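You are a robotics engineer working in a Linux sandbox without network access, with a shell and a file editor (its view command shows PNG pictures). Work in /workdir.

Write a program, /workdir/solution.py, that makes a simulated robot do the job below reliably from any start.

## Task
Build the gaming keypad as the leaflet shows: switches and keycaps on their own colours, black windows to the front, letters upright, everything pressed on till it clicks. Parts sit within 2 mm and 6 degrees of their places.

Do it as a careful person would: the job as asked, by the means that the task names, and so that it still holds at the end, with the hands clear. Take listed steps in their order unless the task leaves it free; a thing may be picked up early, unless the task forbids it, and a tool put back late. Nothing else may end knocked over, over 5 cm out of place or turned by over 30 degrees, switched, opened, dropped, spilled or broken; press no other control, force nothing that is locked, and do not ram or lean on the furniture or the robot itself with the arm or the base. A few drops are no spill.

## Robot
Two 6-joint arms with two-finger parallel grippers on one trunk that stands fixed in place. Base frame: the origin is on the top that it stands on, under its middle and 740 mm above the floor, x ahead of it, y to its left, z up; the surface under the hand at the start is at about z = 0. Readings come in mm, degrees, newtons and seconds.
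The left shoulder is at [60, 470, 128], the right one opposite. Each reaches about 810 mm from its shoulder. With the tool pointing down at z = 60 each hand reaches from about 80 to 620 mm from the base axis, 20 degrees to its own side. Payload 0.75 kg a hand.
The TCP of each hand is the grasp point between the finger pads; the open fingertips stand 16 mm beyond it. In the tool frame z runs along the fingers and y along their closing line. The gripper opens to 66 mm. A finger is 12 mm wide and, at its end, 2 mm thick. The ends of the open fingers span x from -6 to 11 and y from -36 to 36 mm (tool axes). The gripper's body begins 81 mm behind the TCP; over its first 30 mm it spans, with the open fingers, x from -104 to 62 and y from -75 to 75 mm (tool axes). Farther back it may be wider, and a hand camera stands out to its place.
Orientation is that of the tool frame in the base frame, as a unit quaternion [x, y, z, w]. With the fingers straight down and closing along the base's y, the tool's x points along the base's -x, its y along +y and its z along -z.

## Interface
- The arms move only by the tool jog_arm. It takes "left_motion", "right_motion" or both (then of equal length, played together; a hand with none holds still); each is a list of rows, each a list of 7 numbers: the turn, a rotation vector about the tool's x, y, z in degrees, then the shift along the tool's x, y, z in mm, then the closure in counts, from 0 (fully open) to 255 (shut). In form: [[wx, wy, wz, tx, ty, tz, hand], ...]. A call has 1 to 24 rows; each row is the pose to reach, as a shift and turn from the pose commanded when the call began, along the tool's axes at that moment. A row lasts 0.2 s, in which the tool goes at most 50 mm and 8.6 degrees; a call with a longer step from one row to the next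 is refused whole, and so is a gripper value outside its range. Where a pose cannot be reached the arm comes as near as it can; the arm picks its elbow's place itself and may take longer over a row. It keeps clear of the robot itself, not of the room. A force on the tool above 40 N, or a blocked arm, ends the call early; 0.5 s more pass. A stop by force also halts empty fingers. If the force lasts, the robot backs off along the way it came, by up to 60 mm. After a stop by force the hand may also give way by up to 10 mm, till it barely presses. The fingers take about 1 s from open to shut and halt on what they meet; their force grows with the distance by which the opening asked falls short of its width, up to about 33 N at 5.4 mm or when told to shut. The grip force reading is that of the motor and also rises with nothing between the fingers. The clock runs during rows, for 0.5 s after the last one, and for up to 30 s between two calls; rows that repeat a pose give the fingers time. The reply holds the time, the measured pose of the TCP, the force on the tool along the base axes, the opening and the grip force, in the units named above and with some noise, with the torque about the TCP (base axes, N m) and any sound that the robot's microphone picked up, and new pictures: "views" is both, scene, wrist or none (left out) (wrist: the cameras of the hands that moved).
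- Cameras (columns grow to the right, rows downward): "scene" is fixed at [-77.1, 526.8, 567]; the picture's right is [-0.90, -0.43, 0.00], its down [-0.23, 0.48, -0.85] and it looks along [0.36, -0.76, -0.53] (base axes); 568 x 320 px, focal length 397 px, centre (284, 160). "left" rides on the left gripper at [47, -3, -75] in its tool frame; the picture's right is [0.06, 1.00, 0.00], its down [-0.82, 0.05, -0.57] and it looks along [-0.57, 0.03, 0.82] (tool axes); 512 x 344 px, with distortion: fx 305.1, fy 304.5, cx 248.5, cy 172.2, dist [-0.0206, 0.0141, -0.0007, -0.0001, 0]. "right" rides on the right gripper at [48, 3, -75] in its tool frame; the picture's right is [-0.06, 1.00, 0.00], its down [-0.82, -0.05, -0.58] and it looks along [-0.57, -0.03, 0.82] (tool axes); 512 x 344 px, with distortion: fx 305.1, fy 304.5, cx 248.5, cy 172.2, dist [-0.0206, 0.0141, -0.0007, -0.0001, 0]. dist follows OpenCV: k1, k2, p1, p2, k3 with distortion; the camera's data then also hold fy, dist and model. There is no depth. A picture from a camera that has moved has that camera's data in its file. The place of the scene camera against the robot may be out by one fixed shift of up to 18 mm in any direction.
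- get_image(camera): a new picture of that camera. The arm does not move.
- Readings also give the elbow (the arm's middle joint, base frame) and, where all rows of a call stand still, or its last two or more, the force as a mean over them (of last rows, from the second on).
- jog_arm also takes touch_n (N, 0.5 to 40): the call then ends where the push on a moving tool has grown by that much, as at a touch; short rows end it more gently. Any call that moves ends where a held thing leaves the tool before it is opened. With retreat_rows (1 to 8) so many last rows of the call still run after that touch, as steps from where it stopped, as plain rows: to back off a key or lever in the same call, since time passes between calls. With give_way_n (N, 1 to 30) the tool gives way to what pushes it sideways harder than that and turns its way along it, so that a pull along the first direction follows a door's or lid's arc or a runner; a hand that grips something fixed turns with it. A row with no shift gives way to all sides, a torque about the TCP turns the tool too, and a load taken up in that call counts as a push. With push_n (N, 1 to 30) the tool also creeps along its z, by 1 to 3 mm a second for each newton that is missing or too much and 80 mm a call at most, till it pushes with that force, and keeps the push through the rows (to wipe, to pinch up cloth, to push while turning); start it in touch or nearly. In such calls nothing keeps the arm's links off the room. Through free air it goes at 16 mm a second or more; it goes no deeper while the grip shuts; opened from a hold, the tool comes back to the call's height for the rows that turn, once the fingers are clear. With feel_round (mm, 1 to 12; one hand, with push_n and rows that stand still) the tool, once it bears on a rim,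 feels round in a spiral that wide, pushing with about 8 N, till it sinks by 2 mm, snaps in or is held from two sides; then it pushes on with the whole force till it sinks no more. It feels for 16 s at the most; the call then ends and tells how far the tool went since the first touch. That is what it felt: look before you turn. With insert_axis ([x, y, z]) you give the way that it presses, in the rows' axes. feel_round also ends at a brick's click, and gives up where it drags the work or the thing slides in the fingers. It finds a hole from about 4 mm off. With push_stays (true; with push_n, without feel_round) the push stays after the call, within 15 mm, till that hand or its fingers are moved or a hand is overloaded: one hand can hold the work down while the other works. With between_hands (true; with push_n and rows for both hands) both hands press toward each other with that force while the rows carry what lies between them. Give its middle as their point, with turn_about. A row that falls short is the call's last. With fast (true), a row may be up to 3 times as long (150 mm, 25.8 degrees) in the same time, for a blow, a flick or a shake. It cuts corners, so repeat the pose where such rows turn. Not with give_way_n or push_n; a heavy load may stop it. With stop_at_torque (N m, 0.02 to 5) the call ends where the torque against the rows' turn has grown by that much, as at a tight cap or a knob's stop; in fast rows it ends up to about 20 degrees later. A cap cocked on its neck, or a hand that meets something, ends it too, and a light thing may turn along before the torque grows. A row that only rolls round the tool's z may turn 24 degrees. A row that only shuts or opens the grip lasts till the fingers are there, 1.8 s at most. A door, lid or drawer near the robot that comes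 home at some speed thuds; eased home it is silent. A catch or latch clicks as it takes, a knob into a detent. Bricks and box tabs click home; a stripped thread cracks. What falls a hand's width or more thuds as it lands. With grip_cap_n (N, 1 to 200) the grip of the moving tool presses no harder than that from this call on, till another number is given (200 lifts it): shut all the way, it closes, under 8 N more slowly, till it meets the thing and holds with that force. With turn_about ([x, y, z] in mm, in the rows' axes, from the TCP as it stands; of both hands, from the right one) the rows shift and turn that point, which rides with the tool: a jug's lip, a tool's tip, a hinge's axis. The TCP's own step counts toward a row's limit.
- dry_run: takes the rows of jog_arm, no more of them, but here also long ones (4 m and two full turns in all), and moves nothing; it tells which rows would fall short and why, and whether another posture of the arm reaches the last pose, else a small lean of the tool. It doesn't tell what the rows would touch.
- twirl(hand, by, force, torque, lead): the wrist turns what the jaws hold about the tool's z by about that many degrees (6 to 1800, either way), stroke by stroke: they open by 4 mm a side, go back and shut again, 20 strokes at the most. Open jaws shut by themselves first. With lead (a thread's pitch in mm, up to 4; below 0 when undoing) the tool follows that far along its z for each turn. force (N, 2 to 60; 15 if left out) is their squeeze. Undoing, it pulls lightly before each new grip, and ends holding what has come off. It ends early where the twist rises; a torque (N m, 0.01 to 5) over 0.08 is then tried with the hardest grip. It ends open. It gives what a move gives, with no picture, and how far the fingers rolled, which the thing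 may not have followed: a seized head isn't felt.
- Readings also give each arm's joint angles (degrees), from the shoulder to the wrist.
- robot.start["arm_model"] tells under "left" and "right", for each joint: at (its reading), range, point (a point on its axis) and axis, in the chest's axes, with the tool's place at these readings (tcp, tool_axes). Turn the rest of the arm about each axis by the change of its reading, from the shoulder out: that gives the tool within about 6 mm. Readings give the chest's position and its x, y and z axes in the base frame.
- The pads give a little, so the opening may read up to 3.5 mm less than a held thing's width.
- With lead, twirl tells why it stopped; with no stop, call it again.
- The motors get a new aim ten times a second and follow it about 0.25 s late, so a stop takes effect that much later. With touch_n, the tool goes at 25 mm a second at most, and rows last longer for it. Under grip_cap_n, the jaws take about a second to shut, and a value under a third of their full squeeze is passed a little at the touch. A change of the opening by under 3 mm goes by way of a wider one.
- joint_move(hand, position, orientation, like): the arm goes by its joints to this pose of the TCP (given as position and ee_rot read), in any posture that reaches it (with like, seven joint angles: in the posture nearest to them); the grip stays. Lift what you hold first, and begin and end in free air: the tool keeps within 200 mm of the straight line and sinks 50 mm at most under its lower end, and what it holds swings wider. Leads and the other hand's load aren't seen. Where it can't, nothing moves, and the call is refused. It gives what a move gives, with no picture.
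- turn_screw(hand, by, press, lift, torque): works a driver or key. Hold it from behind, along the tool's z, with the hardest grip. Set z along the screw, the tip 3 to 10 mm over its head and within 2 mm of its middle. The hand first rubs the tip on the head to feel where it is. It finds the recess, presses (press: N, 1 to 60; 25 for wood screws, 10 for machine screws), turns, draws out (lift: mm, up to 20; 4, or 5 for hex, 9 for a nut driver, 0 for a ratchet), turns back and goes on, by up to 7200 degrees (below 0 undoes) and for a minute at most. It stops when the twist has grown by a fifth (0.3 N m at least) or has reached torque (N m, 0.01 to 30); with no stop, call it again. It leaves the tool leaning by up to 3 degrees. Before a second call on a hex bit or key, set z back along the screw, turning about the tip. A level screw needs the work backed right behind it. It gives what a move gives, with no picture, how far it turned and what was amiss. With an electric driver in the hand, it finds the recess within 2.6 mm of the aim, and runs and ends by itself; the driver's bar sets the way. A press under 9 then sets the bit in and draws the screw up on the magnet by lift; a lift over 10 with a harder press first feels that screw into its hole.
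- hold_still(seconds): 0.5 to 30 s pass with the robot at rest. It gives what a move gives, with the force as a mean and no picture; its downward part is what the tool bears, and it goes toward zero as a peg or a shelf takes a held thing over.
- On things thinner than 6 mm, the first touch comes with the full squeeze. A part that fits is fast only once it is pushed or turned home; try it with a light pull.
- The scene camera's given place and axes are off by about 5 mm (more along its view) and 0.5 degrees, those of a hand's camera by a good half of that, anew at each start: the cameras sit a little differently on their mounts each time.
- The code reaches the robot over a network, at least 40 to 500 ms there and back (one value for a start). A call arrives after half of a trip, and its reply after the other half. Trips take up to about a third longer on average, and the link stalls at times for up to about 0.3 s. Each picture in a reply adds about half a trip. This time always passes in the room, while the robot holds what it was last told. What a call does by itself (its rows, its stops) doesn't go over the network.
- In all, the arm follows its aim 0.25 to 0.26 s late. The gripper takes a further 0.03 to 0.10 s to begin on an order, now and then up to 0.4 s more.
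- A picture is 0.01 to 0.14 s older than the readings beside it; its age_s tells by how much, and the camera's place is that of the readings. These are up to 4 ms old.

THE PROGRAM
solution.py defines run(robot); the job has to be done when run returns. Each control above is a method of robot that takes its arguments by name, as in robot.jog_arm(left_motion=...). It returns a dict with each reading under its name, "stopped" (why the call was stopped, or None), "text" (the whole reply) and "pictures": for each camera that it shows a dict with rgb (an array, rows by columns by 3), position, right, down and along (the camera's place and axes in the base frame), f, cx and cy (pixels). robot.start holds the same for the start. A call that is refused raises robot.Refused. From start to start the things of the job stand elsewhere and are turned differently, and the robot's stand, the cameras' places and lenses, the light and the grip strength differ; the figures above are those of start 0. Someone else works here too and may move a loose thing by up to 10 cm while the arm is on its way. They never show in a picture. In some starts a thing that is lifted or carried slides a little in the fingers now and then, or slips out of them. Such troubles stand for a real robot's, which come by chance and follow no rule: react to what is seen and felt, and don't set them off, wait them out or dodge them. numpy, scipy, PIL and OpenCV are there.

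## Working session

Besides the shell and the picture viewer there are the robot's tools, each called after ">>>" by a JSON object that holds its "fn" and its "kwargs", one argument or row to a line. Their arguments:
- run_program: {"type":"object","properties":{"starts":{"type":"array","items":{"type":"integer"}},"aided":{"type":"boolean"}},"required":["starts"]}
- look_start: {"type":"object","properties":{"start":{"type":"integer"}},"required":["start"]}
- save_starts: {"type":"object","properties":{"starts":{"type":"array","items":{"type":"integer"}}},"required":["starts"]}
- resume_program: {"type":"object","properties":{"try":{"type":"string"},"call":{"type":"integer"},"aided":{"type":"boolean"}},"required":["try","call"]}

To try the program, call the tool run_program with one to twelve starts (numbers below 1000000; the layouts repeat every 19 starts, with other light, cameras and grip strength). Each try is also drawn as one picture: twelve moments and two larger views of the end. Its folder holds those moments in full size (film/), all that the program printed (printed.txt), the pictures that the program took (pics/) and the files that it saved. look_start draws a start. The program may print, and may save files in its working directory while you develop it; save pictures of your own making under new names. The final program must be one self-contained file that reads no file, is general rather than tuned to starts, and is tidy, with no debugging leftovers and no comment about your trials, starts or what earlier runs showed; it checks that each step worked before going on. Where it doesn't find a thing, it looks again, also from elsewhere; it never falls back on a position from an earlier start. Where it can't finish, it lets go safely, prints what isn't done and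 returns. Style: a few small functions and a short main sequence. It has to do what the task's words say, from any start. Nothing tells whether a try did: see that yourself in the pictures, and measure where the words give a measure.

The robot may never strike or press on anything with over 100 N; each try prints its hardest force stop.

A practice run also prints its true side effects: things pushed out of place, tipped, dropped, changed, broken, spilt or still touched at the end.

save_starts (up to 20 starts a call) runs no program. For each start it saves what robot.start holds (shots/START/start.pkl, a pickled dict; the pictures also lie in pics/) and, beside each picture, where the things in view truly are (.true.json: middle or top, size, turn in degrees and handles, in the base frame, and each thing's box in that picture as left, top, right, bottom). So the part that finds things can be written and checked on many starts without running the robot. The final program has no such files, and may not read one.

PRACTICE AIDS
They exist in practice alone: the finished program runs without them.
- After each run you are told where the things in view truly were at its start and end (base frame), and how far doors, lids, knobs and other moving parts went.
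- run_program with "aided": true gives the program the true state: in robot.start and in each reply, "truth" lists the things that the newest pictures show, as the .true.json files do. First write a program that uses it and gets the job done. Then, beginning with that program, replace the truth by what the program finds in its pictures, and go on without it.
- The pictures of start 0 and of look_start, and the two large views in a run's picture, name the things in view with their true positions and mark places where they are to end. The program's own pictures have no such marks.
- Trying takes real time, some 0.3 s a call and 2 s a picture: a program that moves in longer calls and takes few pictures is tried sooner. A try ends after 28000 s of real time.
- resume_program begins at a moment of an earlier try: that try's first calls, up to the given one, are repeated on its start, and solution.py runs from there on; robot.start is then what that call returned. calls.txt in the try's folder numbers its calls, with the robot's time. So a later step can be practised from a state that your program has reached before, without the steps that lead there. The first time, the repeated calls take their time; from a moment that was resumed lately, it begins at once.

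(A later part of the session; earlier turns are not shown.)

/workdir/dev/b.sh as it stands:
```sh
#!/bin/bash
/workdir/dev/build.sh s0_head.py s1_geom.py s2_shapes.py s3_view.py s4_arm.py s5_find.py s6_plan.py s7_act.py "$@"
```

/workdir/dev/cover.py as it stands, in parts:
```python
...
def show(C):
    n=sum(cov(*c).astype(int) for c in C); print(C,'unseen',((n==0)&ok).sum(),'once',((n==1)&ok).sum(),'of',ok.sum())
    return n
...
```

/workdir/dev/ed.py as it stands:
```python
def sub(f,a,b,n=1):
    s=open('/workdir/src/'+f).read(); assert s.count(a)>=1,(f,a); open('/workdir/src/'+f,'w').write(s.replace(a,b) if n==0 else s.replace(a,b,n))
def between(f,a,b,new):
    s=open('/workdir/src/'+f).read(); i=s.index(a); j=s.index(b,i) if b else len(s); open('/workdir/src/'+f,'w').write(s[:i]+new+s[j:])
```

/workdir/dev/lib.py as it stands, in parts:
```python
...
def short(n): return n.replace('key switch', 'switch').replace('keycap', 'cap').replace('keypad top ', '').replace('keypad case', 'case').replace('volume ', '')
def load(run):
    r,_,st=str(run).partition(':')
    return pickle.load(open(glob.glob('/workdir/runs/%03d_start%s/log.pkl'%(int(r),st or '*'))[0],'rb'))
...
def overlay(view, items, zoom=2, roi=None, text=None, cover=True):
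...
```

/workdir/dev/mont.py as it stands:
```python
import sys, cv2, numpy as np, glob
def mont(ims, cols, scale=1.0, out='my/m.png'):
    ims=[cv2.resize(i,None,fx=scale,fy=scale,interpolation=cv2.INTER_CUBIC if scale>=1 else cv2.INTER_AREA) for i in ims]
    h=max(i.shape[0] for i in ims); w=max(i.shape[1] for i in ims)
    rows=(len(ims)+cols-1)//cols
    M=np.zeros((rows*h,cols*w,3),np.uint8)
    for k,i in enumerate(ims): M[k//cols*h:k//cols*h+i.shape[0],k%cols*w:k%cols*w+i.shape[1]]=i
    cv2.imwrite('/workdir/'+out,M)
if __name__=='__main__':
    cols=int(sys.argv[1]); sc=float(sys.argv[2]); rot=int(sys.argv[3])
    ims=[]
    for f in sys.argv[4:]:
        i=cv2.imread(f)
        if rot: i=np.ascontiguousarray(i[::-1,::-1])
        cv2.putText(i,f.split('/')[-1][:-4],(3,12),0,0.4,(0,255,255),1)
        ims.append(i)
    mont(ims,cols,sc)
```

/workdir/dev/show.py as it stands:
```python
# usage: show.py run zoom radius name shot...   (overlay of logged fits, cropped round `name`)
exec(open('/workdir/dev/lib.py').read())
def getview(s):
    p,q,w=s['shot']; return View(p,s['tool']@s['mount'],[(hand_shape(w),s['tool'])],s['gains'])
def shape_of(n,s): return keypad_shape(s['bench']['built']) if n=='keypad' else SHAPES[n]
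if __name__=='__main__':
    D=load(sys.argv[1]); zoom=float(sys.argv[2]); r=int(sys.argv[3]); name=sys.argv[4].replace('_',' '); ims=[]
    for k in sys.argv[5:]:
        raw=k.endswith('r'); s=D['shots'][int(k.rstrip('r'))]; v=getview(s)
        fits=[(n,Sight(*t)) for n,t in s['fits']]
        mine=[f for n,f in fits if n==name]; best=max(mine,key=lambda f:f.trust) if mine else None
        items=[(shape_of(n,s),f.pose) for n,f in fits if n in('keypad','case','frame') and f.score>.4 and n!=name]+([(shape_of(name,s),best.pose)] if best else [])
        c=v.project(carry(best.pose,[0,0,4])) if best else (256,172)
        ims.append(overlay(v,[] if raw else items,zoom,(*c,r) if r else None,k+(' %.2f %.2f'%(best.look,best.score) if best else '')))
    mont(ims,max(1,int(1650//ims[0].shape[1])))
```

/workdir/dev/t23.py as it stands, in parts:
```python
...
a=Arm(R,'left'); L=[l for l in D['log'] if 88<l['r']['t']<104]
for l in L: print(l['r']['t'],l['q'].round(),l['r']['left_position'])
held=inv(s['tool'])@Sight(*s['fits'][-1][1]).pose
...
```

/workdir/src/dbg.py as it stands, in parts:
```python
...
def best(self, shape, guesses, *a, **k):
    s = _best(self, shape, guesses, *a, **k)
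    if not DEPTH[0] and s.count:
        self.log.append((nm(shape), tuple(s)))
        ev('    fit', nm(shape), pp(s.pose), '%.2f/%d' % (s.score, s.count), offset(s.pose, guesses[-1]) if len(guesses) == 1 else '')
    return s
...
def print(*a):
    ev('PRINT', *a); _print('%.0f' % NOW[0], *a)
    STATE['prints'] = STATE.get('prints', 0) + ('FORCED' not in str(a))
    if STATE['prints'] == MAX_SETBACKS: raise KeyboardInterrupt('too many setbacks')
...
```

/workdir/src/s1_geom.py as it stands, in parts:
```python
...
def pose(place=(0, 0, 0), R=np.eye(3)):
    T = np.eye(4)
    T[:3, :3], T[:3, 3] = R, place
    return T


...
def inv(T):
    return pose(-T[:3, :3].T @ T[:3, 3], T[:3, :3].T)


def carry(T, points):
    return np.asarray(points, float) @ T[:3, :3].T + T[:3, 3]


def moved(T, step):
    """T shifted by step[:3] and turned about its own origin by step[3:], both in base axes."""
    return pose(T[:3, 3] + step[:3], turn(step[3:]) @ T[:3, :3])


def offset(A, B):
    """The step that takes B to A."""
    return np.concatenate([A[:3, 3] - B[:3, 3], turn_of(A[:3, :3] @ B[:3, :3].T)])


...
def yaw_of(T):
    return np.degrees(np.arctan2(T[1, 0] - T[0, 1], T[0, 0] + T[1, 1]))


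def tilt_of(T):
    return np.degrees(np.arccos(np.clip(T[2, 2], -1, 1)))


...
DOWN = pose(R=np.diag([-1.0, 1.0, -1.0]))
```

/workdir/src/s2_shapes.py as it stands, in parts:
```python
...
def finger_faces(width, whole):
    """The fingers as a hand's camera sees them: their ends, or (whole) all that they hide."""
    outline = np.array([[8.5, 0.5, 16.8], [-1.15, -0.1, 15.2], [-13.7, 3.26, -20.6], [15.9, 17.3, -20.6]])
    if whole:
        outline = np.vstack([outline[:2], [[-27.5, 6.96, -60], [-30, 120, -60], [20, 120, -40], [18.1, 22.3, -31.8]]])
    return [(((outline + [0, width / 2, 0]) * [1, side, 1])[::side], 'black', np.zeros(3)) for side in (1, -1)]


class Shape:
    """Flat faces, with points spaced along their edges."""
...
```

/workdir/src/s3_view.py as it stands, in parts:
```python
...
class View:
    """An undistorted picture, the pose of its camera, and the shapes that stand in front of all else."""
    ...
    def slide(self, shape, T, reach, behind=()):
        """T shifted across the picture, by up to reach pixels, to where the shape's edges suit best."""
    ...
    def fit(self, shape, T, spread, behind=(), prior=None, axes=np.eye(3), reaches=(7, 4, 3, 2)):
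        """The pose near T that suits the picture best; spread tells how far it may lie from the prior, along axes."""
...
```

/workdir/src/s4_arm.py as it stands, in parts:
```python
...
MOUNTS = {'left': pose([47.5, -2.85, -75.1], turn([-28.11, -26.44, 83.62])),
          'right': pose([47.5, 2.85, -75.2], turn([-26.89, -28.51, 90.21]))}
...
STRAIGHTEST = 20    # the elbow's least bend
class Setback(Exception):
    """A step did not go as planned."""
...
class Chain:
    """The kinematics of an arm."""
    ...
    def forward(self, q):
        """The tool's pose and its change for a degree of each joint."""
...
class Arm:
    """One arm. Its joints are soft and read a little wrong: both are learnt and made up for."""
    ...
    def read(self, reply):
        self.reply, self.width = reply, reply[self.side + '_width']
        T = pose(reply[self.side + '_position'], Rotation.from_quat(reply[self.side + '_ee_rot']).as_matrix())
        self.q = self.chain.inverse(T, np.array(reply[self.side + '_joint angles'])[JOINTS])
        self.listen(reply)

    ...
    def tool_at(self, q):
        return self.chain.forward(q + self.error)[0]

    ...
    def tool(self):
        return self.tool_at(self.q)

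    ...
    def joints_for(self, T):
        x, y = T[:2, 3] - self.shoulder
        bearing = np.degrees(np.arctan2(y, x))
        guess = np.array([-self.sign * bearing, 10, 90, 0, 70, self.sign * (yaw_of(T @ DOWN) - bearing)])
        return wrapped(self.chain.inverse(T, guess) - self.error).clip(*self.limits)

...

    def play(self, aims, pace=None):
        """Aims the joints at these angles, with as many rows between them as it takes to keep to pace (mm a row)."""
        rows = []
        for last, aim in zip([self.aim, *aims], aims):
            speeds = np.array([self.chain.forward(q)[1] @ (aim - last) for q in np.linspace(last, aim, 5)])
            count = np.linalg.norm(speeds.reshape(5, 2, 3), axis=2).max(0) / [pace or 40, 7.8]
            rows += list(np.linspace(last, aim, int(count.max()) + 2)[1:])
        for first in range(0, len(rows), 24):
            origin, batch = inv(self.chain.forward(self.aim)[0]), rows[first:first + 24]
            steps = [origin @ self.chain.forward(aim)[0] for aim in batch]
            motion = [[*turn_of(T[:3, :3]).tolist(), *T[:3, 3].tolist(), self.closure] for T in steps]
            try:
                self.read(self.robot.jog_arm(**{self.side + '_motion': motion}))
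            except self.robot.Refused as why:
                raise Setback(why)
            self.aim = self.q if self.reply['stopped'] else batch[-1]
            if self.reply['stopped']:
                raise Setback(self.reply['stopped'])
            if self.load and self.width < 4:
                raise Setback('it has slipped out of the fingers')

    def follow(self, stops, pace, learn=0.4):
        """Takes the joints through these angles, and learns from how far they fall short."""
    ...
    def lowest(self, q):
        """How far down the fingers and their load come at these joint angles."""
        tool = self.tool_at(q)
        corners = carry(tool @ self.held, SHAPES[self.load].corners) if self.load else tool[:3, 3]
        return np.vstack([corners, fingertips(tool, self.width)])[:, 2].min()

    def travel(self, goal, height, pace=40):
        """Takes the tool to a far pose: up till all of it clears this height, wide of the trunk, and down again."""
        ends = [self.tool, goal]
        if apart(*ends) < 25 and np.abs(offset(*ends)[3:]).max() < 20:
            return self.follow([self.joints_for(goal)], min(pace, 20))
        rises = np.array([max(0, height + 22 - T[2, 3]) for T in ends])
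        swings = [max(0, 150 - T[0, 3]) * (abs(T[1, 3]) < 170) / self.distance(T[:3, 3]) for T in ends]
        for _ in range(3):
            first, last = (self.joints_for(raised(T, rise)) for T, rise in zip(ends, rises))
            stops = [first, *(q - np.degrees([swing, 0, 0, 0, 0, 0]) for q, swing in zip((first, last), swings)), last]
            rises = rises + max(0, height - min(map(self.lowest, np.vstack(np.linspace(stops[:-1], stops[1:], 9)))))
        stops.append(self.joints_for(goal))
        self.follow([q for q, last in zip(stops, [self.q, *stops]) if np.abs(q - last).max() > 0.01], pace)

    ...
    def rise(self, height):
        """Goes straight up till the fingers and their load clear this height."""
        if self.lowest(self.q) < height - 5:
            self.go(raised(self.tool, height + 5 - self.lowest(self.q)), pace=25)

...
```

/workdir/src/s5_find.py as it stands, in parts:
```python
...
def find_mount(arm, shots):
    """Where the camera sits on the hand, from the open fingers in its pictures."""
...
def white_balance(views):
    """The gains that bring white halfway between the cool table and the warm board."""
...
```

View /workdir/runs/028_start209/film.png

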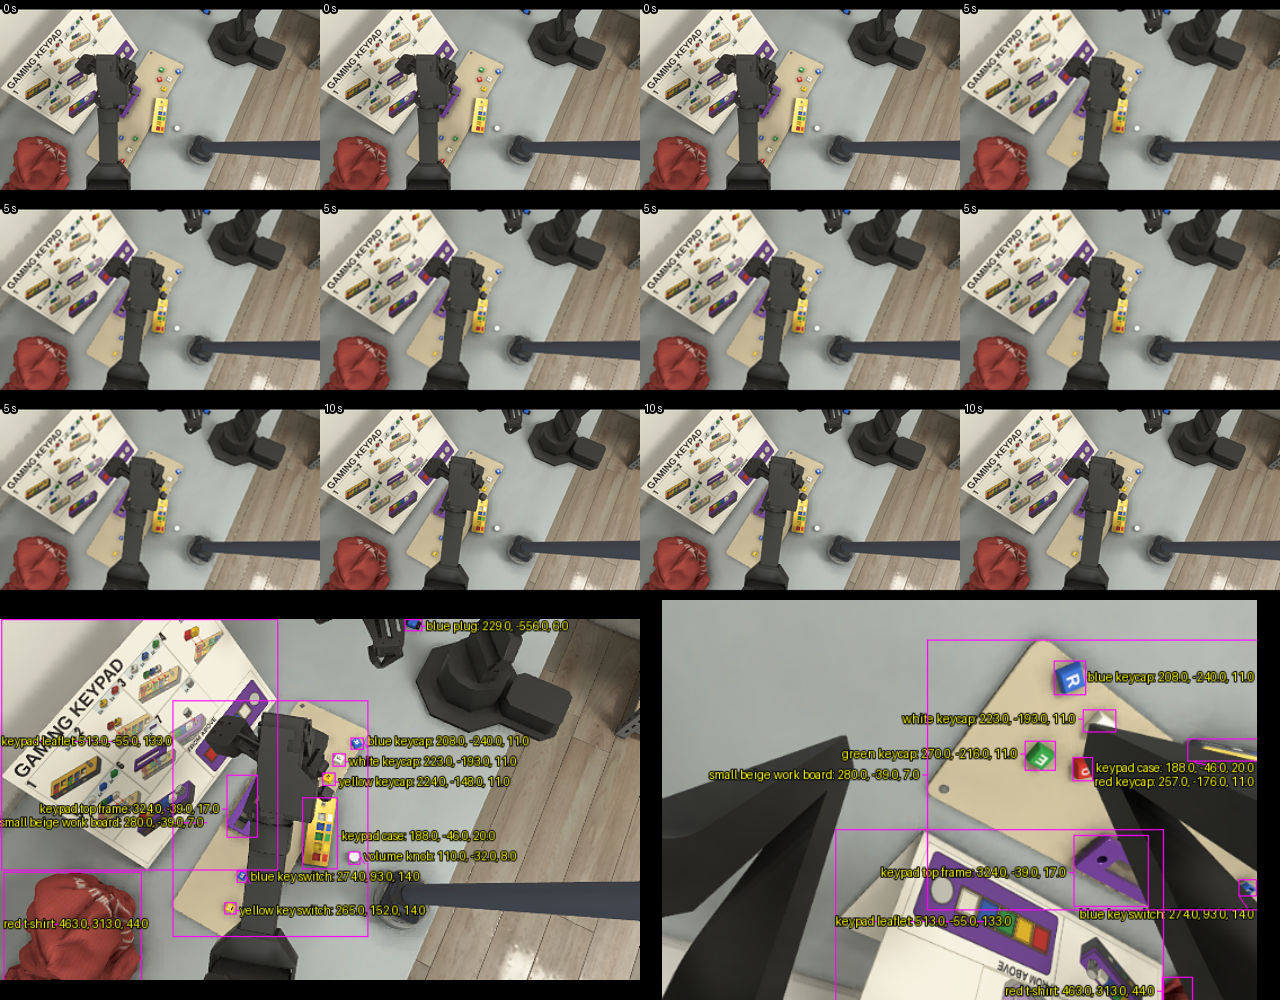

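```bash
cd /workdir; export OMP_NUM_THREADS=1; sed -n 51,140p runs/028_start208/events.txt | cut -c1-150 | grep -v "creep\|bear"; python3 dev/show.py 28:208 1.6 0 case 8 9 9r 4; python3 - <<'E'
exec(open('dev/lib.py').read())
D=load('28:208')
for side in ('left','right'):
    s=next(s for s in D['shots'][8:] if s['side']==side); print(side,offset(s['mount'],MOUNTS[side]),{k:s['shot'][0][k] for k in ('f','fy','cx','cy','dist')})
c=Chain(D['start'],'left'); print(c.range)
for e in range(0,30,3):
    T,J=c.forward(np.array([60,50,e,0,120,60.])); print(e,'%.2f'%np.linalg.det(J),end='; ')
el=[]
for f in glob.glob('runs/02[1-8]*/log.pkl'):
    if '025_' in f: continue
    st=pickle.load(open(f,'rb'))['start']; el.append((st['left_joint angles'][3],st['right_joint angles'][3],f[5:17]))
print(len(el),sorted(el)[:12],min(e[1] for e in el))
E
```

```text
 105.9   grip 65.3 65.8
 112.3 #12 call 40 left [110.2 -26.8 30.2 y-98.7 t1.4] w 65.8
 112.3     fit case [109.8 -24.2 22.9 y-98.6 t1.7] 0.77/540 [ 1.5 -0.7  0.7  0.4 -0.   0.1]
 115.2   grip 0.0 0.0
 116.8   grip 65.3 66.0
 116.8 PRINT red switch: the fingers closed to 0.0 mm and do not hold the case
 127.3 #13 call 47 right [168.8 -23.8 149.9 y-179.7 t0.5] w 66.0
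 127.3     fit case [102.4 -28.8 16.6 y-99.3 t1.3] 0.60/1017 
 127.3     find_knob knob [120.6 -185.1 3.3 y1.3 t3.0] trust 1.05 score 0.75
 131.2 #14 call 49 right [169.6 -24.1 150.3 y-179.7 t0.5] w 66.0
 131.2     fit case [102.6 -29.1 17.0 y-99.3 t1.1] 0.65/1018 
 131.2     find_knob knob [120.8 -185.1 4.1 y-0.3 t2.9] trust 1.05 score 0.78
 138.1 #15 call 51 right [109.5 -82.8 148.7 y89.7 t0.4] w 66.0
 138.1     fit frame [307.9 105.4 17.8 y-90.8 t1.1] 0.88/18 [-0.3 -3.8 -0.8 -1.3 -0.3 -0.6]
 138.1     fit case [102.8 -28.7 16.3 y-99.0 t0.1] 0.81/857 
 138.1 grasp case left [102.4 -31.7 23.8 y-99.0 t0.1] cost -11 open 65
 148.3 #16 call 54 left [103.1 -33.3 80.1 y-99.3 t0.5] w 66.0
 148.3     fit case [108.1 -23.8 22.0 y-98.8 t1.6] 0.86/446 
 148.3 grasp case left [107.8 -26.8 29.4 y-98.8 t1.6] cost -98 open 65
 149.8   grip 65.3 66.0
 152.8 #17 call 57 left [108.3 -26.8 30.1 y-98.8 t1.3] w 66.0
 152.8     fit case [109.8 -24.3 22.8 y-98.7 t1.5] 0.77/540 [ 1.7 -0.5  0.9  0.2 -0.1  0.1]
 155.3   grip 0.0 0.0
 156.9   grip 65.3 65.4
 156.9 PRINT red switch: the fingers closed to 0.0 mm and do not hold the case
 167.7 #18 call 64 right [169.8 -24.6 149.9 y180.0 t0.5] w 66.0
 167.7     fit case [102.7 -29.0 16.6 y-99.3 t1.3] 0.59/1016 
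 167.7     find_knob knob [121.6 -184.4 4.7 y0.5 t3.1] trust 1.02 score 0.74
 171.2 #19 call 66 right [169.6 -24.4 150.3 y-179.9 t0.4] w 66.0
 171.2     fit case [102.3 -29.0 16.5 y-99.1 t0.7] 0.78/1012 
 171.2     find_knob knob [120.3 -186.0 2.4 y1.4 t3.0] trust 1.08 score 0.80
 178.0 #20 call 68 right [108.6 -83.6 148.8 y89.9 t0.2] w 66.0
 178.0     fit frame [301.9 102.2 17.3 y-87.4 t1.1] 0.03/26 [-6.3 -7.1 -1.4 -1.4 -0.4  2.7]
 178.0     fit case [102.7 -28.9 16.6 y-98.9 t0.3] 0.83/855 
 178.0 grasp case left [101.5 -36.8 21.6 y-98.8 t25.0] cost -20 open 65
 188.7 #21 call 71 left [96.8 -29.5 46.4 y-99.2 t30.0] w 65.4
 188.7     fit case [109.3 -28.7 23.3 y-99.2 t2.1] 0.80/616 
 188.7 grasp case left [110.5 -21.9 28.6 y-99.6 t26.3] cost -25 open 65
 190.8   grip 65.3 65.4
 198.4 #22 call 76 left [111.2 -22.0 27.8 y-99.6 t26.3] w 65.4
 198.4     fit case [109.3 -28.9 23.9 y-98.8 t2.3] 0.78/578 [ 0.1 -0.2  0.6 -0.2  0.4  0.4]
 204.0   grip 0.0 47.8
 204.0 #23 call 80 left [110.6 -22.2 28.0 y-99.3 t26.2] w 47.8
 204.0     fit case [109.2 -28.9 23.9 y-98.9 t2.7] 0.76/550 [-0.2  0.   0.   0.1  0.3 -0. ]
 205.4 ! left stopped in row 4 (left hand): the held thing left the tool; the commanded pose is now the measured one None
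 205.4 PRINT red switch: stopped in row 4 (left hand): the held thing left the tool; the commanded pose is now the measured one
 216.6 #24 call 85 right [171.7 -28.6 147.6 y-179.5 t0.6] w 66.0
 216.6     fit case [100.2 -27.8 16.5 y-98.8 t1.2] 0.57/1020 
 220.2 #25 call 87 right [171.6 -27.5 148.2 y-179.9 t0.3] w 66.0
 220.2     fit case [100.5 -27.6 16.3 y-98.8 t1.0] 0.57/1023 
 220.2     find_knob knob [120.2 -185.7 2.1 y1.7 t2.8] trust 1.06 score 0.78
 227.7 #26 call 89 right [112.3 -87.2 147.7 y89.9 t0.3] w 66.0
 227.7     fit frame [307.5 105.1 17.8 y-91.5 t0.8] 0.85/24 [-0.7 -4.1 -0.9 -1.1 -0.6 -1.3]
 227.7     fit case [100.6 -27.7 16.8 y-98.6 t0.4] 0.83/851 
 227.7 grasp case left [100.1 -30.7 24.3 y-98.6 t0.4] cost -45 open 59
 237.3 #27 call 92 left [98.3 -27.9 76.6 y-98.9 t0.2] w 65.6
 237.3     fit case [106.5 -22.8 22.2 y-98.3 t1.7] 0.84/488 
 237.3 grasp case left [106.3 -25.9 29.7 y-98.3 t1.7] cost -188 open 65
 238.6   grip 65.3 65.6
 245.6 #28 call 96 left [104.6 -23.3 28.4 y-98.6 t1.8] w 65.6
 245.6     fit case [107.8 -23.3 23.1 y-98.2 t1.7] 0.76/554 [ 1.2 -0.5  0.9  0.1 -0.1  0.1]
 256.4   grip 0.0 0.2
 258.0   grip 65.3 65.1
 258.0 PRINT red switch: the fingers closed to 0.2 mm and do not hold the case
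 268.7 #29 call 105 right [166.3 -22.4 148.2 y-179.9 t0.5] w 66.0
 268.7     fit case [99.2 -27.5 16.4 y-97.8 t1.3] 0.64/1017 
 268.7     find_knob knob [120.8 -184.8 3.3 y1.0 t2.4] trust 1.04 score 0.76
 272.5 #30 call 107 right [166.4 -21.7 148.4 y-179.5 t0.4] w 66.0
 272.5     fit case [99.2 -27.9 16.9 y-97.9 t1.5] 0.59/1015 
 272.5     find_knob knob [120.9 -185.4 3.7 y0.8 t2.9] trust 1.05 score 0.76
 279.0 #31 call 109 right [107.3 -82.6 149.0 y89.9 t0.1] w 66.0
 279.0     fit case [99.3 -27.3 16.3 y-97.5 t0.1] 0.82/858 
 279.0 grasp case left [98.9 -30.3 23.8 y-97.5 t0.1] cost -78 open 54
 289.4 #32 call 112 left [100.2 -27.7 75.8 y-97.7 t0.6] w 65.1
 289.4     fit case [104.9 -22.5 22.1 y-97.2 t1.7] 0.84/485 
 289.4 grasp case left [104.8 -25.5 29.5 y-97.2 t1.7] cost -233 open 65
 290.6   grip 65.3 65.1
 293.4 #33 call 115 left [103.4 -26.0 28.7 y-97.5 t1.6] w 65.1
 293.4     fit case [106.4 -23.2 22.6 y-97.1 t1.6] 0.76/540 [ 1.4 -0.8  0.5  0.2 -0.2  0.2]
left [-5.57  0.43 -1.41 -0.16 -0.06  0.08] {'f': 305.1, 'fy': 304.5, 'cx': 248.5, 'cy': 172.2, 'dist': array([-0.02,  0.01, -0.  , -0.  ,  0.  ])}
right [-0.22 -0.78 -3.39  0.16  0.05  0.16] {'f': 305.1, 'fy': 304.5, 'cx': 248.5, 'cy': 172.2, 'dist': array([-0.02,  0.01, -0.  , -0.  ,  0.  ])}
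[[-175.  175.]
 [-104.   70.]
 [   2.  178.]
 [-175.  175.]
 [-105.  126.]
 [-175.  175.]]
0 -40.96; 3 -30.70; 6 -19.90; 9 -8.64; 12 3.02; 15 14.99; 18 27.20; 21 39.55; 24 51.95; 27 64.33; 74 [(7.4, 79.9, '028_start209'), (29.2, 83.5, '024_start171'), (34.0, 93.2, '026_start190'), (35.2, 73.3, '023_start166'), (37.3, 81.6, '026_start186'), (43.3, 83.0, '027_start205'), (46.6, 84.0, '027_start204'), (51.2, 76.4, '023_start170'), (52.0, 72.0, '023_start167'), (52.5, 82.7, '022_start147'), (52.7, 60.0, '021_start139'), (53.4, 73.4, '022_start148')] 24.0
```

View /workdir/my/m.png

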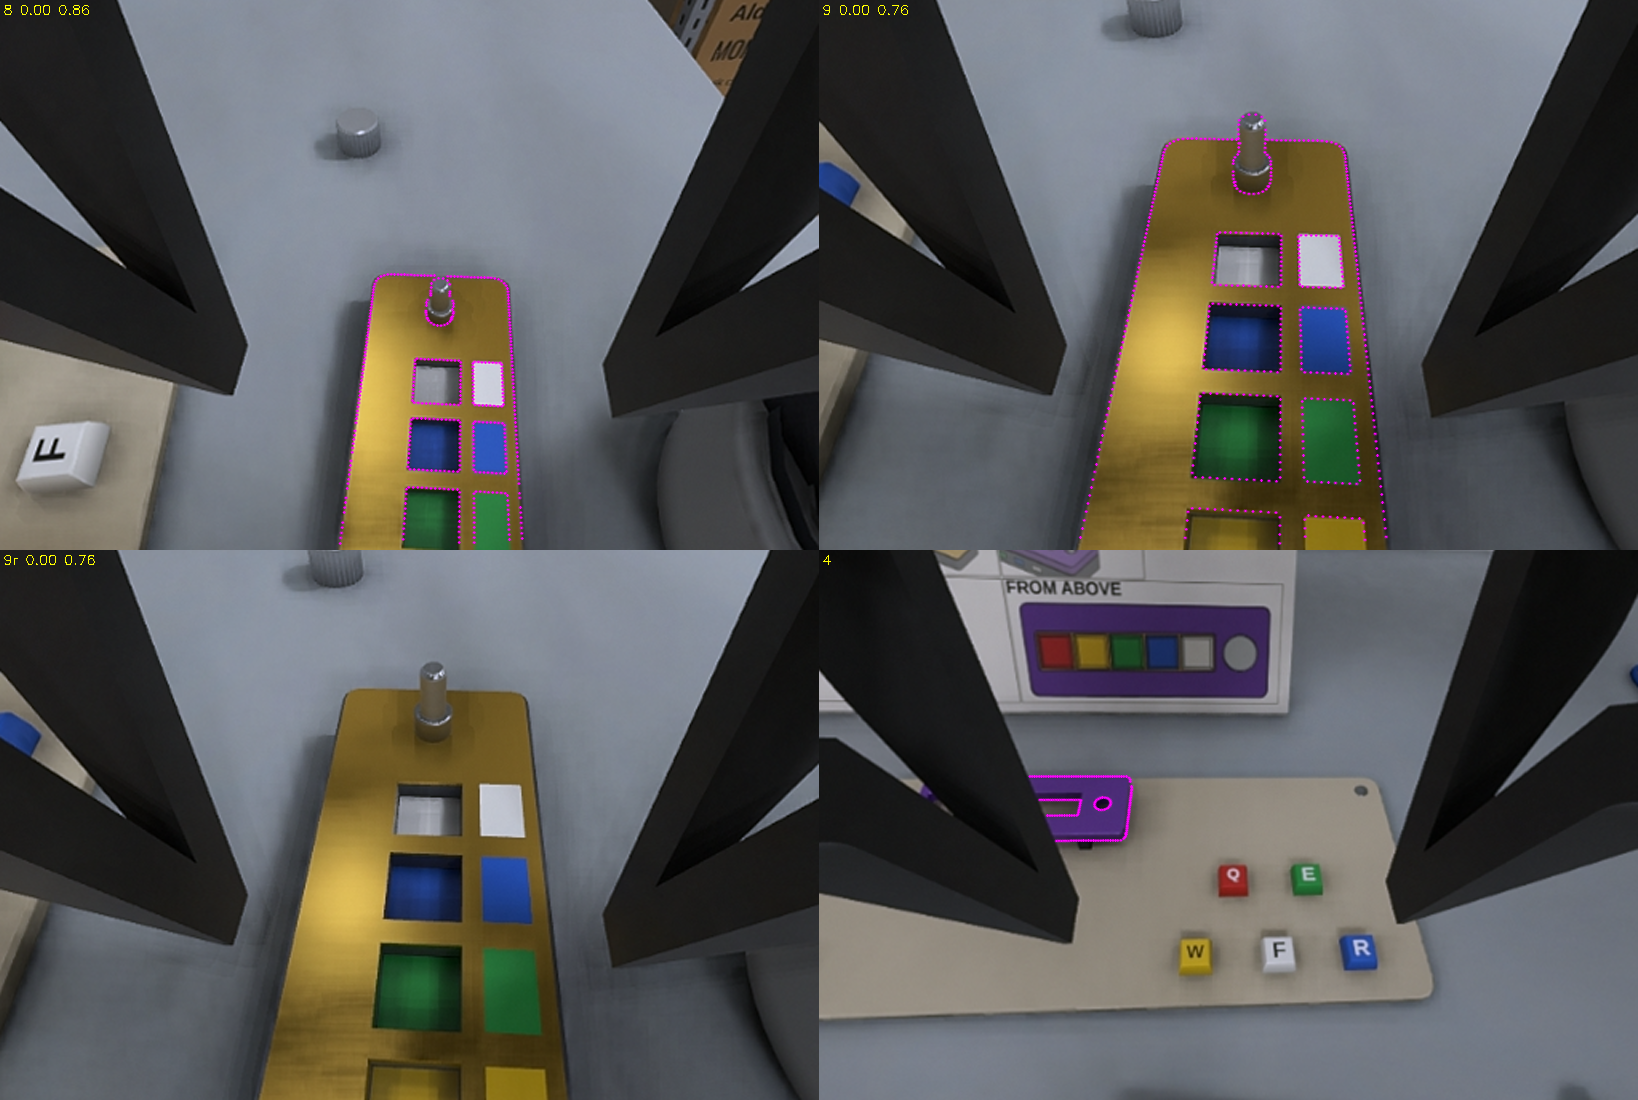

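```bash
cd /workdir; export OMP_NUM_THREADS=1; cat > /tmp/a.py <<'E'
exec(open('/workdir/dev/show.py').read().split("if __name__")[0])
D=load('28:208'); ims=[]
for k in (0,1,2,3,4,5,9):
    s=D['shots'][k]; p,q,w=s['shot']; M=MOUNTS[s['side']]
    v,f=View(p,M),Shape(finger_faces(w,False)); sl=v.slide(f,pose(),30)
    x=v.fit(f,sl.pose,[4,4,4,.3,.3,.3],prior=pose(),reaches=(12,8,5,3,2))
    print(k,s['side'],offset(sl.pose,pose())[:3],'%.2f'%sl.score,offset(x.pose,pose()),'%.2f %d'%(x.score,x.count))
    if k in(0,4): ims.append(overlay(v,[(f,x.pose)],1.6,None,str(k)))
mont(ims,2)
E
python3 /tmp/a.py
```

```text
0 left [ 4.65 -4.08  3.44] 0.26 [ 6.14 -3.33  0.83  0.29  0.07 -0.09] 0.32 234
1 left [4.63 2.98 3.12] 0.24 [ 4.8   3.17  4.3   0.13 -0.   -0.07] 0.33 246
2 left [4.63 2.98 3.12] 0.22 [ 5.61  2.17  1.39  0.04  0.05 -0.37] 0.33 244
3 left [ 4.65 -4.08  3.44] 0.27 [ 5.7  -3.5   1.54  0.18  0.26  0.21] 0.32 235
4 right [1.24 1.71 0.94] 0.41 [ 0.14  1.12  3.37 -0.17 -0.05 -0.16] 0.71 246
5 right [0.79 1.68 0.62] 0.40 [ 0.15  1.14  3.34 -0.16 -0.05 -0.15] 0.71 246
9 left [5.04 2.41 3.44] 0.22 [ 3.11  4.88  9.44  0.09 -0.03 -0.  ] 0.35 246
```

View /workdir/my/m.png

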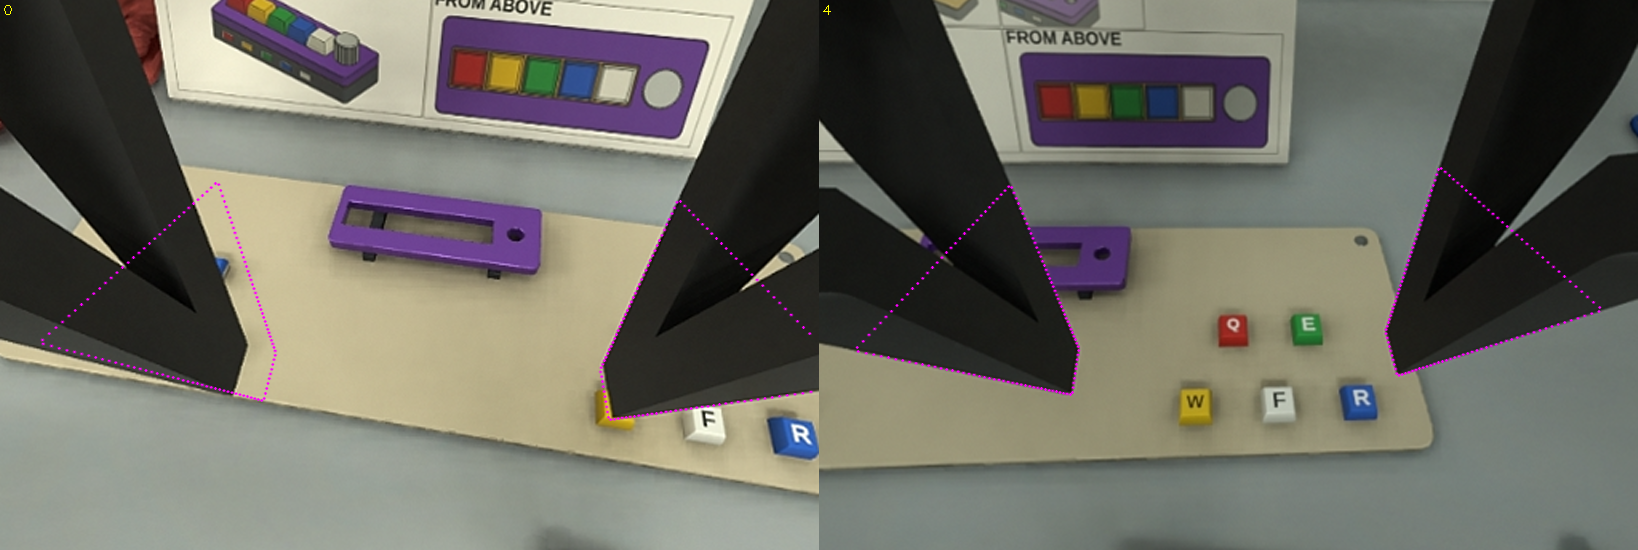

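>>> {"fn": "save_starts", "kwargs": {
  "starts": [1000,1001,1002,1003,1004,1005,1006,1007,1008,1009,1010,1011,1012,1013,1014,1015,1016,1017,1018,1019]
}}

```text
shots/1000: start.pkl, pics/000_scene.true.json, pics/000_right.true.json, pics/000_left.true.json
shots/1001: start.pkl, pics/000_scene.true.json, pics/000_right.true.json, pics/000_left.true.json
shots/1002: start.pkl, pics/000_scene.true.json, pics/000_right.true.json, pics/000_left.true.json
shots/1003: start.pkl, pics/000_scene.true.json, pics/000_right.true.json, pics/000_left.true.json
shots/1004: start.pkl, pics/000_scene.true.json, pics/000_right.true.json, pics/000_left.true.json
shots/1005: start.pkl, pics/000_scene.true.json, pics/000_right.true.json, pics/000_left.true.json
shots/1006: start.pkl, pics/000_scene.true.json, pics/000_right.true.json, pics/000_left.true.json
shots/1007: start.pkl, pics/000_scene.true.json, pics/000_right.true.json, pics/000_left.true.json
shots/1008: start.pkl, pics/000_scene.true.json, pics/000_right.true.json, pics/000_left.true.json
shots/1009: start.pkl, pics/000_scene.true.json, pics/000_right.true.json, pics/000_left.true.json
shots/1010: start.pkl, pics/000_scene.true.json, pics/000_right.true.json, pics/000_left.true.json
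shots/1011: start.pkl, pics/000_scene.true.json, pics/000_right.true.json, pics/000_left.true.json
shots/1012: start.pkl, pics/000_scene.true.json, pics/000_right.true.json, pics/000_left.true.json
shots/1013: start.pkl, pics/000_scene.true.json, pics/000_right.true.json, pics/000_left.true.json
shots/1014: start.pkl, pics/000_scene.true.json, pics/000_right.true.json, pics/000_left.true.json
shots/1015: start.pkl, pics/000_scene.true.json, pics/000_right.true.json, pics/000_left.true.json
shots/1016: start.pkl, pics/000_scene.true.json, pics/000_right.true.json, pics/000_left.true.json
shots/1017: start.pkl, pics/000_scene.true.json, pics/000_right.true.json, pics/000_left.true.json
shots/1018: start.pkl, pics/000_scene.true.json, pics/000_right.true.json, pics/000_left.true.json
shots/1019: start.pkl, pics/000_scene.true.json, pics/000_right.true.json, pics/000_left.true.json
```

```bash
cd /workdir; export OMP_NUM_THREADS=1; python3 - <<'E'
exec(open('dev/ed.py').read())
between('s5_find.py','def find_mount(','def white_balance(','''def find_mount(arm, shots):
    """Where the camera sits on the hand, from the open fingers in its pictures."""
    steps, mount = [], MOUNTS[arm.side]
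    for picture, _, width in shots:
        view, fingers = View(picture, mount), Shape(finger_faces(width, False))
        sight = view.best(fingers, [pose(mount[:3, 2] * depth) for depth in range(-20, 21, 2)], 44, (5, 5, 5, 0.3, 0.3, 0.3))
        if sight.score > 0.5:
            steps.append(offset(sight.pose, pose()))
    if not steps:
        raise Setback(f'the {arm.side} camera does not show its fingers clearly')
    return inv(moved(pose(), np.median(steps, axis=0))) @ mount


''')
E
cat > dev/mounts.py <<'E'
exec(open('/workdir/dev/lib.py').read())
class A: pass
_b=View.best; SC=[]
def b(self,*a,**k):
    s=_b(self,*a,**k); SC.append(s); return s
View.best=b
rows=[]
for f in sorted(glob.glob(sys.argv[1])):
    D=pickle.load(open(f,'rb'))
    for side in('left','right'):
        if 'shots' in D: shots=[s for s in D['shots'][:8] if s['side']==side]; old=shots and shots[0]['mount']; shots=[s['shot'] for s in shots]
        else: shots=[(D['pictures'][side],0,D[side+'_width'])]; old=MOUNTS[side]
        if not shots: continue
        a=A(); a.side=side; SC.clear(); t=time.process_time()
        try: M=find_mount(a,shots)
        except Setback as w: print(f,w,[round(s.score,2) for s in SC]); continue
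        d=carry(inv(MOUNTS[side]),M[:3,3]); sp=np.ptp([s.pose[:3,3] for s in SC],axis=0).max(); ch=np.abs(offset(M,old)[:3]).max()
        rows.append([*d,min(s.score for s in SC),sp,ch,time.process_time()-t])
        if rows[-1][3]<.6 or sp>.8 or ('shots' in D and ch>.5): print(f,side,np.array(rows[-1]))
rows=np.array(rows); print(len(rows)); print('sd',rows.std(0)); print('min',rows.min(0)); print('max',rows.max(0))
E
python3 dev/mounts.py 'runs/02[2-46-8]*/log.pkl'
```

```text
runs/023_start167/log.pkl left [ 1.4  -1.12 -8.91  0.65  0.06 10.4   0.52]
runs/028_start208/log.pkl left [-0.06  2.83 11.42  0.67  0.04  9.13  0.48]
runs/028_start211/log.pkl right [ 2.64  0.1  -7.9   0.71  0.04  9.41  0.43]
126
sd [1.64 1.74 3.35 0.03 0.02 1.47 0.06]
min [-5.47 -3.91 -8.91  0.61  0.01  0.    0.39]
max [ 4.4   3.76 11.42  0.72  0.13 10.4   0.75]
```

```bash
cd /workdir; export OMP_NUM_THREADS=1; python3 dev/mounts.py 'shots/*/start.pkl'; cat > dev/starts.py <<'E'
exec(open('/workdir/dev/lib.py').read())
S={}
for f in glob.glob('/workdir/shots/*/start.pkl'): S[int(f.split('/')[-2])]=pickle.load(open(f,'rb'))
for f in glob.glob('/workdir/runs/02[1-46-9]*/log.pkl')+glob.glob('/workdir/runs/03*/log.pkl'): S[int(f.split('/')[-2].split('start')[1])]=pickle.load(open(f,'rb'))['start']
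for s in S.values(): s.pop('pictures',None)
pickle.dump(S,open('/workdir/my/starts.pkl','wb'))
for side in('left','right'):
    A=np.array([[*s[side+'_position'],*s[side+'_joint angles'],tilt_of(pose(R=Rotation.from_quat(s[side+'_ee_rot']).as_matrix())@DOWN),yaw_of(pose(R=Rotation.from_quat(s[side+'_ee_rot']).as_matrix())@DOWN),s[side+'_width']] for s in S.values()])
    print(side,len(A)); print(A.min(0)); print(A.max(0)); print(sorted((s[side+'_joint angles'][3],k) for k,s in S.items())[:8])
print(sorted((round(np.linalg.norm(np.subtract(s['left_position'],s['right_position']))),k) for k,s in S.items())[:6])
E
python3 dev/starts.py
```

```text
shots/1001/start.pkl the right camera does not show its fingers clearly [np.float64(0.45)]
shots/1005/start.pkl right [-2.63  2.6  -4.97  0.57  0.    5.56  0.13]
shots/1017/start.pkl left [ 0.55 -0.51 -1.37  0.59  0.    1.23  0.13]
shots/12/start.pkl right [ 1.31 -0.84 -5.28  0.57  0.    3.84  0.14]
shots/13/start.pkl the right camera does not show its fingers clearly [np.float64(0.46)]
shots/17/start.pkl left [-0.31 -1.79  2.07  0.53  0.    2.72  0.12]
shots/17/start.pkl right [ 0.69 -0.1   0.61  0.55  0.    0.68  0.12]
76
sd [1.68 1.77 3.31 0.04 0.   1.54 0.01]
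min [-5.11 -5.03 -8.87  0.53  0.    0.54  0.11]
max [3.93 3.58 5.12 0.72 0.   7.37 0.2 ]
left 112
[277.2   -8.8  207.     2.3  -17.     0.     7.4   -0.1   89.     2.2    0.92  -0.46  65.7 ]
[431.1  459.2  349.5   64.5   53.3    0.    99.2    0.2  121.4   64.     2.05   0.11  66.5 ]
[(7.4, 209), (20.8, 1007), (21.3, 0), (29.2, 171), (34.0, 190), (35.2, 166), (37.3, 186), (42.5, 1003)]
right 112
[ 268.2  -470.    124.3     0.1   -22.1     0.     24.     -0.1    70.7    -0.3     0.81    0.     65.7 ]
[486.7    2.1  326.8   64.2   43.8    0.   117.     0.2  116.8   63.6    1.47   0.69  66.5 ]
[(24.0, 197), (26.5, 179), (27.4, 201), (29.2, 1015), (29.3, 180), (30.1, 198), (30.5, 1016), (31.3, 173)]
[(212, 191), (221, 1), (223, 195), (226, 6), (226, 139), (226, 150)]
```

```bash
cd /workdir; export OMP_NUM_THREADS=1; python3 - <<'E'
exec(open('dev/lib.py').read())
S=pickle.load(open('my/starts.pkl','rb'))
for L in range(19):
    th={}
    for f in glob.glob(f'shots/{L}/pics/*.true.json')+[f for k in range(1000,1020) if k%19==L for f in glob.glob(f'shots/{k}/pics/*.true.json')]:
        for t in json.load(open(f))['things']: th[short(t['name'])]=t
    if L==0: print(th['keypad leaflet'], th.get('modular power supply'))
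    P=np.array([[*s['left_position'],*s['right_position']] for k,s in S.items() if k%19==L])
    l=th.get('keypad leaflet',{})
    print(L,len(P),'L',P.min(0)[:3].round(),P.max(0)[:3].round(),'R',P.min(0)[3:].round(),P.max(0)[3:].round(),l.get('centre'),l.get('yaw'))
E
```

```text
{'name': 'keypad leaflet', 'centre': [513.0, -55.0, 133.0], 'size': [420.0, 193.0, 265.0], 'yaw': -95.0, 'tilt': 0, 'foot_top_z': [0.0, 265.0], 'box': [-17, 154, 409, 351]} None
0 5 L [287.  -9. 207.] [351.  33. 217.] R [ 296. -416.  246.] [ 424. -334.  327.] [513.0, -55.0, 133.0] -95.0
1 7 L [325. 122. 218.] [368. 205. 219.] R [ 322. -141.  218.] [340. -90. 251.] [517.0, 79.0, 133.0] -90.0
2 5 L [277. 220. 247.] [353. 360. 319.] R [ 287. -470.  202.] [395.  -6. 218.] [493.0, 102.0, 133.0] -92.0
3 7 L [289. 156. 218.] [366. 209. 293.] R [ 278. -123.  216.] [343. -73. 268.] [528.0, 74.0, 133.0] -96.0
4 7 L [316. 111. 218.] [371. 190. 272.] R [ 268. -164.  219.] [ 326. -106.  280.] [488.0, 40.0, 133.0] -93.0
5 6 L [279. 195. 219.] [431. 335. 295.] R [286. -82. 217.] [347. -13. 241.] [492.0, 99.0, 133.0] -88.0
6 7 L [316. 108. 218.] [336. 159. 277.] R [ 312. -206.  218.] [ 369. -113.  244.] [532.0, 127.0, 133.0] -81.0
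7 6 L [282. 310. 241.] [380. 459. 350.] R [ 288. -470.  202.] [395.   2. 217.] None None
8 5 L [300. 263. 220.] [369. 308. 322.] R [286. -41. 217.] [350.  -4. 217.] [475.0, 22.0, 133.0] -89.0
9 6 L [293. 280. 220.] [392. 355. 320.] R [284. -43. 217.] [349.  -4. 268.] [502.0, 23.0, 133.0] -84.0
10 5 L [301. 158. 219.] [414. 278. 278.] R [ 330. -122.  217.] [345. -67. 246.] [520.0, 47.0, 133.0] -88.0
11 5 L [306. 344. 263.] [362. 416. 342.] R [ 286. -469.  202.] [395.  -1. 217.] [446.0, 77.0, 133.0] -78.0
12 6 L [290. 184. 220.] [370. 279. 295.] R [276. -91. 218.] [344. -36. 273.] [494.0, -46.0, 133.0] -88.0
13 6 L [306. 286. 245.] [386. 415. 330.] R [ 298. -470.  124.] [ 487. -362.  204.] None None
14 6 L [278.  65. 218.] [347. 122. 272.] R [ 291. -243.  220.] [ 364. -157.  314.] [435.0, 6.0, 133.0] -89.0
15 6 L [336.  50. 217.] [349. 108. 259.] R [ 280. -336.  220.] [ 427. -181.  321.] [470.0, 44.0, 133.0] -84.0
16 5 L [306. 150. 219.] [359. 220. 266.] R [ 274. -139.  217.] [342. -83. 261.] [511.0, 118.0, 133.0] -81.0
17 6 L [319.  89. 217.] [341. 151. 219.] R [ 314. -205.  218.] [ 364. -127.  271.] [479.0, -103.0, 133.0] -89.0
18 6 L [329.  76. 217.] [344. 128. 242.] R [ 292. -226.  219.] [ 370. -151.  304.] [523.0, 132.0, 133.0] -91.0
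```

```bash
cd /workdir; export OMP_NUM_THREADS=1; python3 - <<'E'
exec(open('dev/ed.py').read())
sub('s4_arm.py','''            try:
                self.read(self.robot.jog_arm(**{self.side + '_motion': motion}))
            except self.robot.Refused as why:
                raise Setback(why)
            self.aim = self.q if self.reply['stopped'] else batch[-1]
            if self.reply['stopped']:
                raise Setback(self.reply['stopped'])
            if self.load and self.width < 4:
                raise Setback('it has slipped out of the fingers')
''','''            self.order(self.robot.jog_arm, batch[-1], **{self.side + '_motion': motion})

    def crook(self):
        """Bends an elbow that is stretched straight. From there, jogs could bend it the wrong way."""
        if self.q[2] < STRAIGHTEST - 3:
            q = self.joints_for(pose([*0.15 * (self.shoulder - self.tool[:2, 3]), 20]) @ self.tool)
            T = self.chain.forward(q)[0]
            self.order(self.robot.joint_move, q, hand=self.side, position=T[:3, 3].tolist(),
                       orientation=Rotation.from_matrix(T[:3, :3]).as_quat().tolist(), like=np.insert(q, 2, 0).tolist())
''')
sub('s4_arm.py','''    def play(self, aims, pace=None):''','''    def order(self, control, aim, **arguments):
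        """Calls a control that leaves the joints with this aim, unless it is stopped."""
        try:
            self.read(control(**arguments))
        except self.robot.Refused as why:
            raise Setback(why) from why
        self.aim = self.q if self.reply['stopped'] else aim
        if self.reply['stopped']:
            raise Setback(self.reply['stopped'])
        if self.load and self.width < 4:
            raise Setback('it has slipped out of the fingers')

    def play(self, aims, pace=None):''')
sub('s4_arm.py','''        ends = [self.tool, goal]
''','''        self.crook()
        ends = [self.tool, goal]
''')
sub('s4_arm.py','''        if self.lowest(self.q) < height - 5:''','''        self.crook()
        if self.lowest(self.q) < height - 5:''')
E
python3 - <<'E'
exec(open('dev/lib.py').read())
S=pickle.load(open('my/starts.pkl','rb'))
class Rb:
    class Refused(Exception): pass
    def joint_move(self,**k): print(k); return self.start
rb=Rb(); rb.start=S[209]; a=Arm(rb,'left'); q0=a.q; print(q0); a.crook()
for q in np.linspace(q0,a.aim,6): T=a.tool_at(q); print(T[:3,3],tilt_of(T@DOWN))
# least elbow angle read in logged runs
el=[]
for f in glob.glob('runs/02[2-46-8]*/log.pkl'):
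    D=pickle.load(open(f,'rb')); el.append((min((l['r'][l['side']+'_joint angles'][3],l['r']['t']) for l in D['log'][2:]),f[5:17]))
print(sorted(el)[:8])
E
```

```text
[ 64.48  53.05   7.86   0.08 121.15  64.01]
{'hand': 'left', 'position': [254.22497000870325, 63.02006309747614, 226.99995739707938], 'orientation': [0.003999379002932282, 0.9998320926451018, 0.015994777205239966, -0.007997411247546049], 'like': [64.47715503288839, 20.456604858827944, 0.0, 62.20042679423443, 0.07409217575295202, 99.40597296019706, 63.98009118223254]}
[288.5  -8.8 207. ] 2.0495117767860624
[285.67  -2.88 217.12] 2.049488105596812
[280.73   7.47 224.41] 2.049456638389772
[273.77  22.07 228.62] 2.049417350393024
[264.89  40.68 229.54] 2.0493706643414566
[254.22  63.02 227.  ] 2.0493173909890015
[((2.0, 5.2), '028_start209'), ((12.4, 1178.5), '028_start214'), ((12.9, 1454.7), '026_start191'), ((13.1, 109.0), '023_start166'), ((13.5, 129.5), '026_start185'), ((15.1, 111.5), '027_start204'), ((15.2, 190.8), '028_start208'), ((15.3, 656.1), '024_start173')]
```

```bash
cd /workdir; export OMP_NUM_THREADS=1; python3 - <<'E'
exec(open('dev/lib.py').read())
for run in ['28:214','26:191','23:166','26:185','27:204','24:173']:
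    D=load(run); L=D['log']; i=min(range(2,len(L)),key=lambda i:L[i]['r'][L[i]['side']+'_joint angles'][3])
    print(run)
    for l in L[i-1:i+2]:
        r,s=l['r'],l['side']; print('  ',r['t'],s,r[s+'_position'],r[s+'_joint angles'][3],'q %.1f'%l['q'][2],'aim',l.get('aim',np.zeros(6))[2].round(1),r[s+'_width'])
E
```

```text
28:214
   1176.8 left [270.2, 15.4, 42.9] 16.5 q 15.8 aim 21.9 28.0
   1178.5 left [278.7, 11.7, 57.4] 12.4 q 12.9 aim 20.7 28.0
   1183.2 left [196.3, 63.3, 152.6] 85.3 q 85.3 aim 85.6 65.9
26:191
   1453.0 right [274.6, -0.6, 49.0] 23.2 q 23.4 aim 23.6 28.4
   1454.7 right [279.1, 4.2, 52.9] 12.9 q 14.4 aim 19.4 28.4
   1459.2 right [209.9, -20.2, 145.1] 76.8 q 76.7 aim 76.5 66.2
23:166
   107.5 left [122.4, -41.4, 67.7] 14.0 q 15.3 aim 15.0 58.7
   109.0 left [124.0, -46.6, 70.3] 13.1 q 11.2 aim 126.5 66.1
   114.3 left [178.2, 202.1, 58.3] 127.5 q 127.5 aim 126.8 66.1
26:185
   127.5 left [118.0, -35.7, 51.5] 26.7 q 26.6 aim 28.1 59.0
   129.5 left [118.5, -34.7, 59.4] 13.5 q 15.0 aim 19.5 59.0
   134.0 left [178.0, 196.5, 62.3] 126.8 q 126.8 aim 127.2 66.1
27:204
   110.0 left [116.8, -35.3, 45.4] 25.0 q 24.8 aim 26.6 59.2
   111.5 left [116.8, -33.7, 49.7] 15.1 q 13.6 aim 19.3 59.2
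   115.4 left [175.1, 197.7, 58.9] 126.7 q 126.7 aim 126.8 66.3
24:173
   646.2 left [198.3, 2.2, 154.7] 68.1 q 68.1 aim 68.1 65.6
   656.1 left [176.6, -21.8, 42.1] 15.3 q 15.2 aim 19.7 65.6
   662.8 left [176.5, -19.4, 34.1] 19.5 q 19.5 aim 20.4 65.6
```

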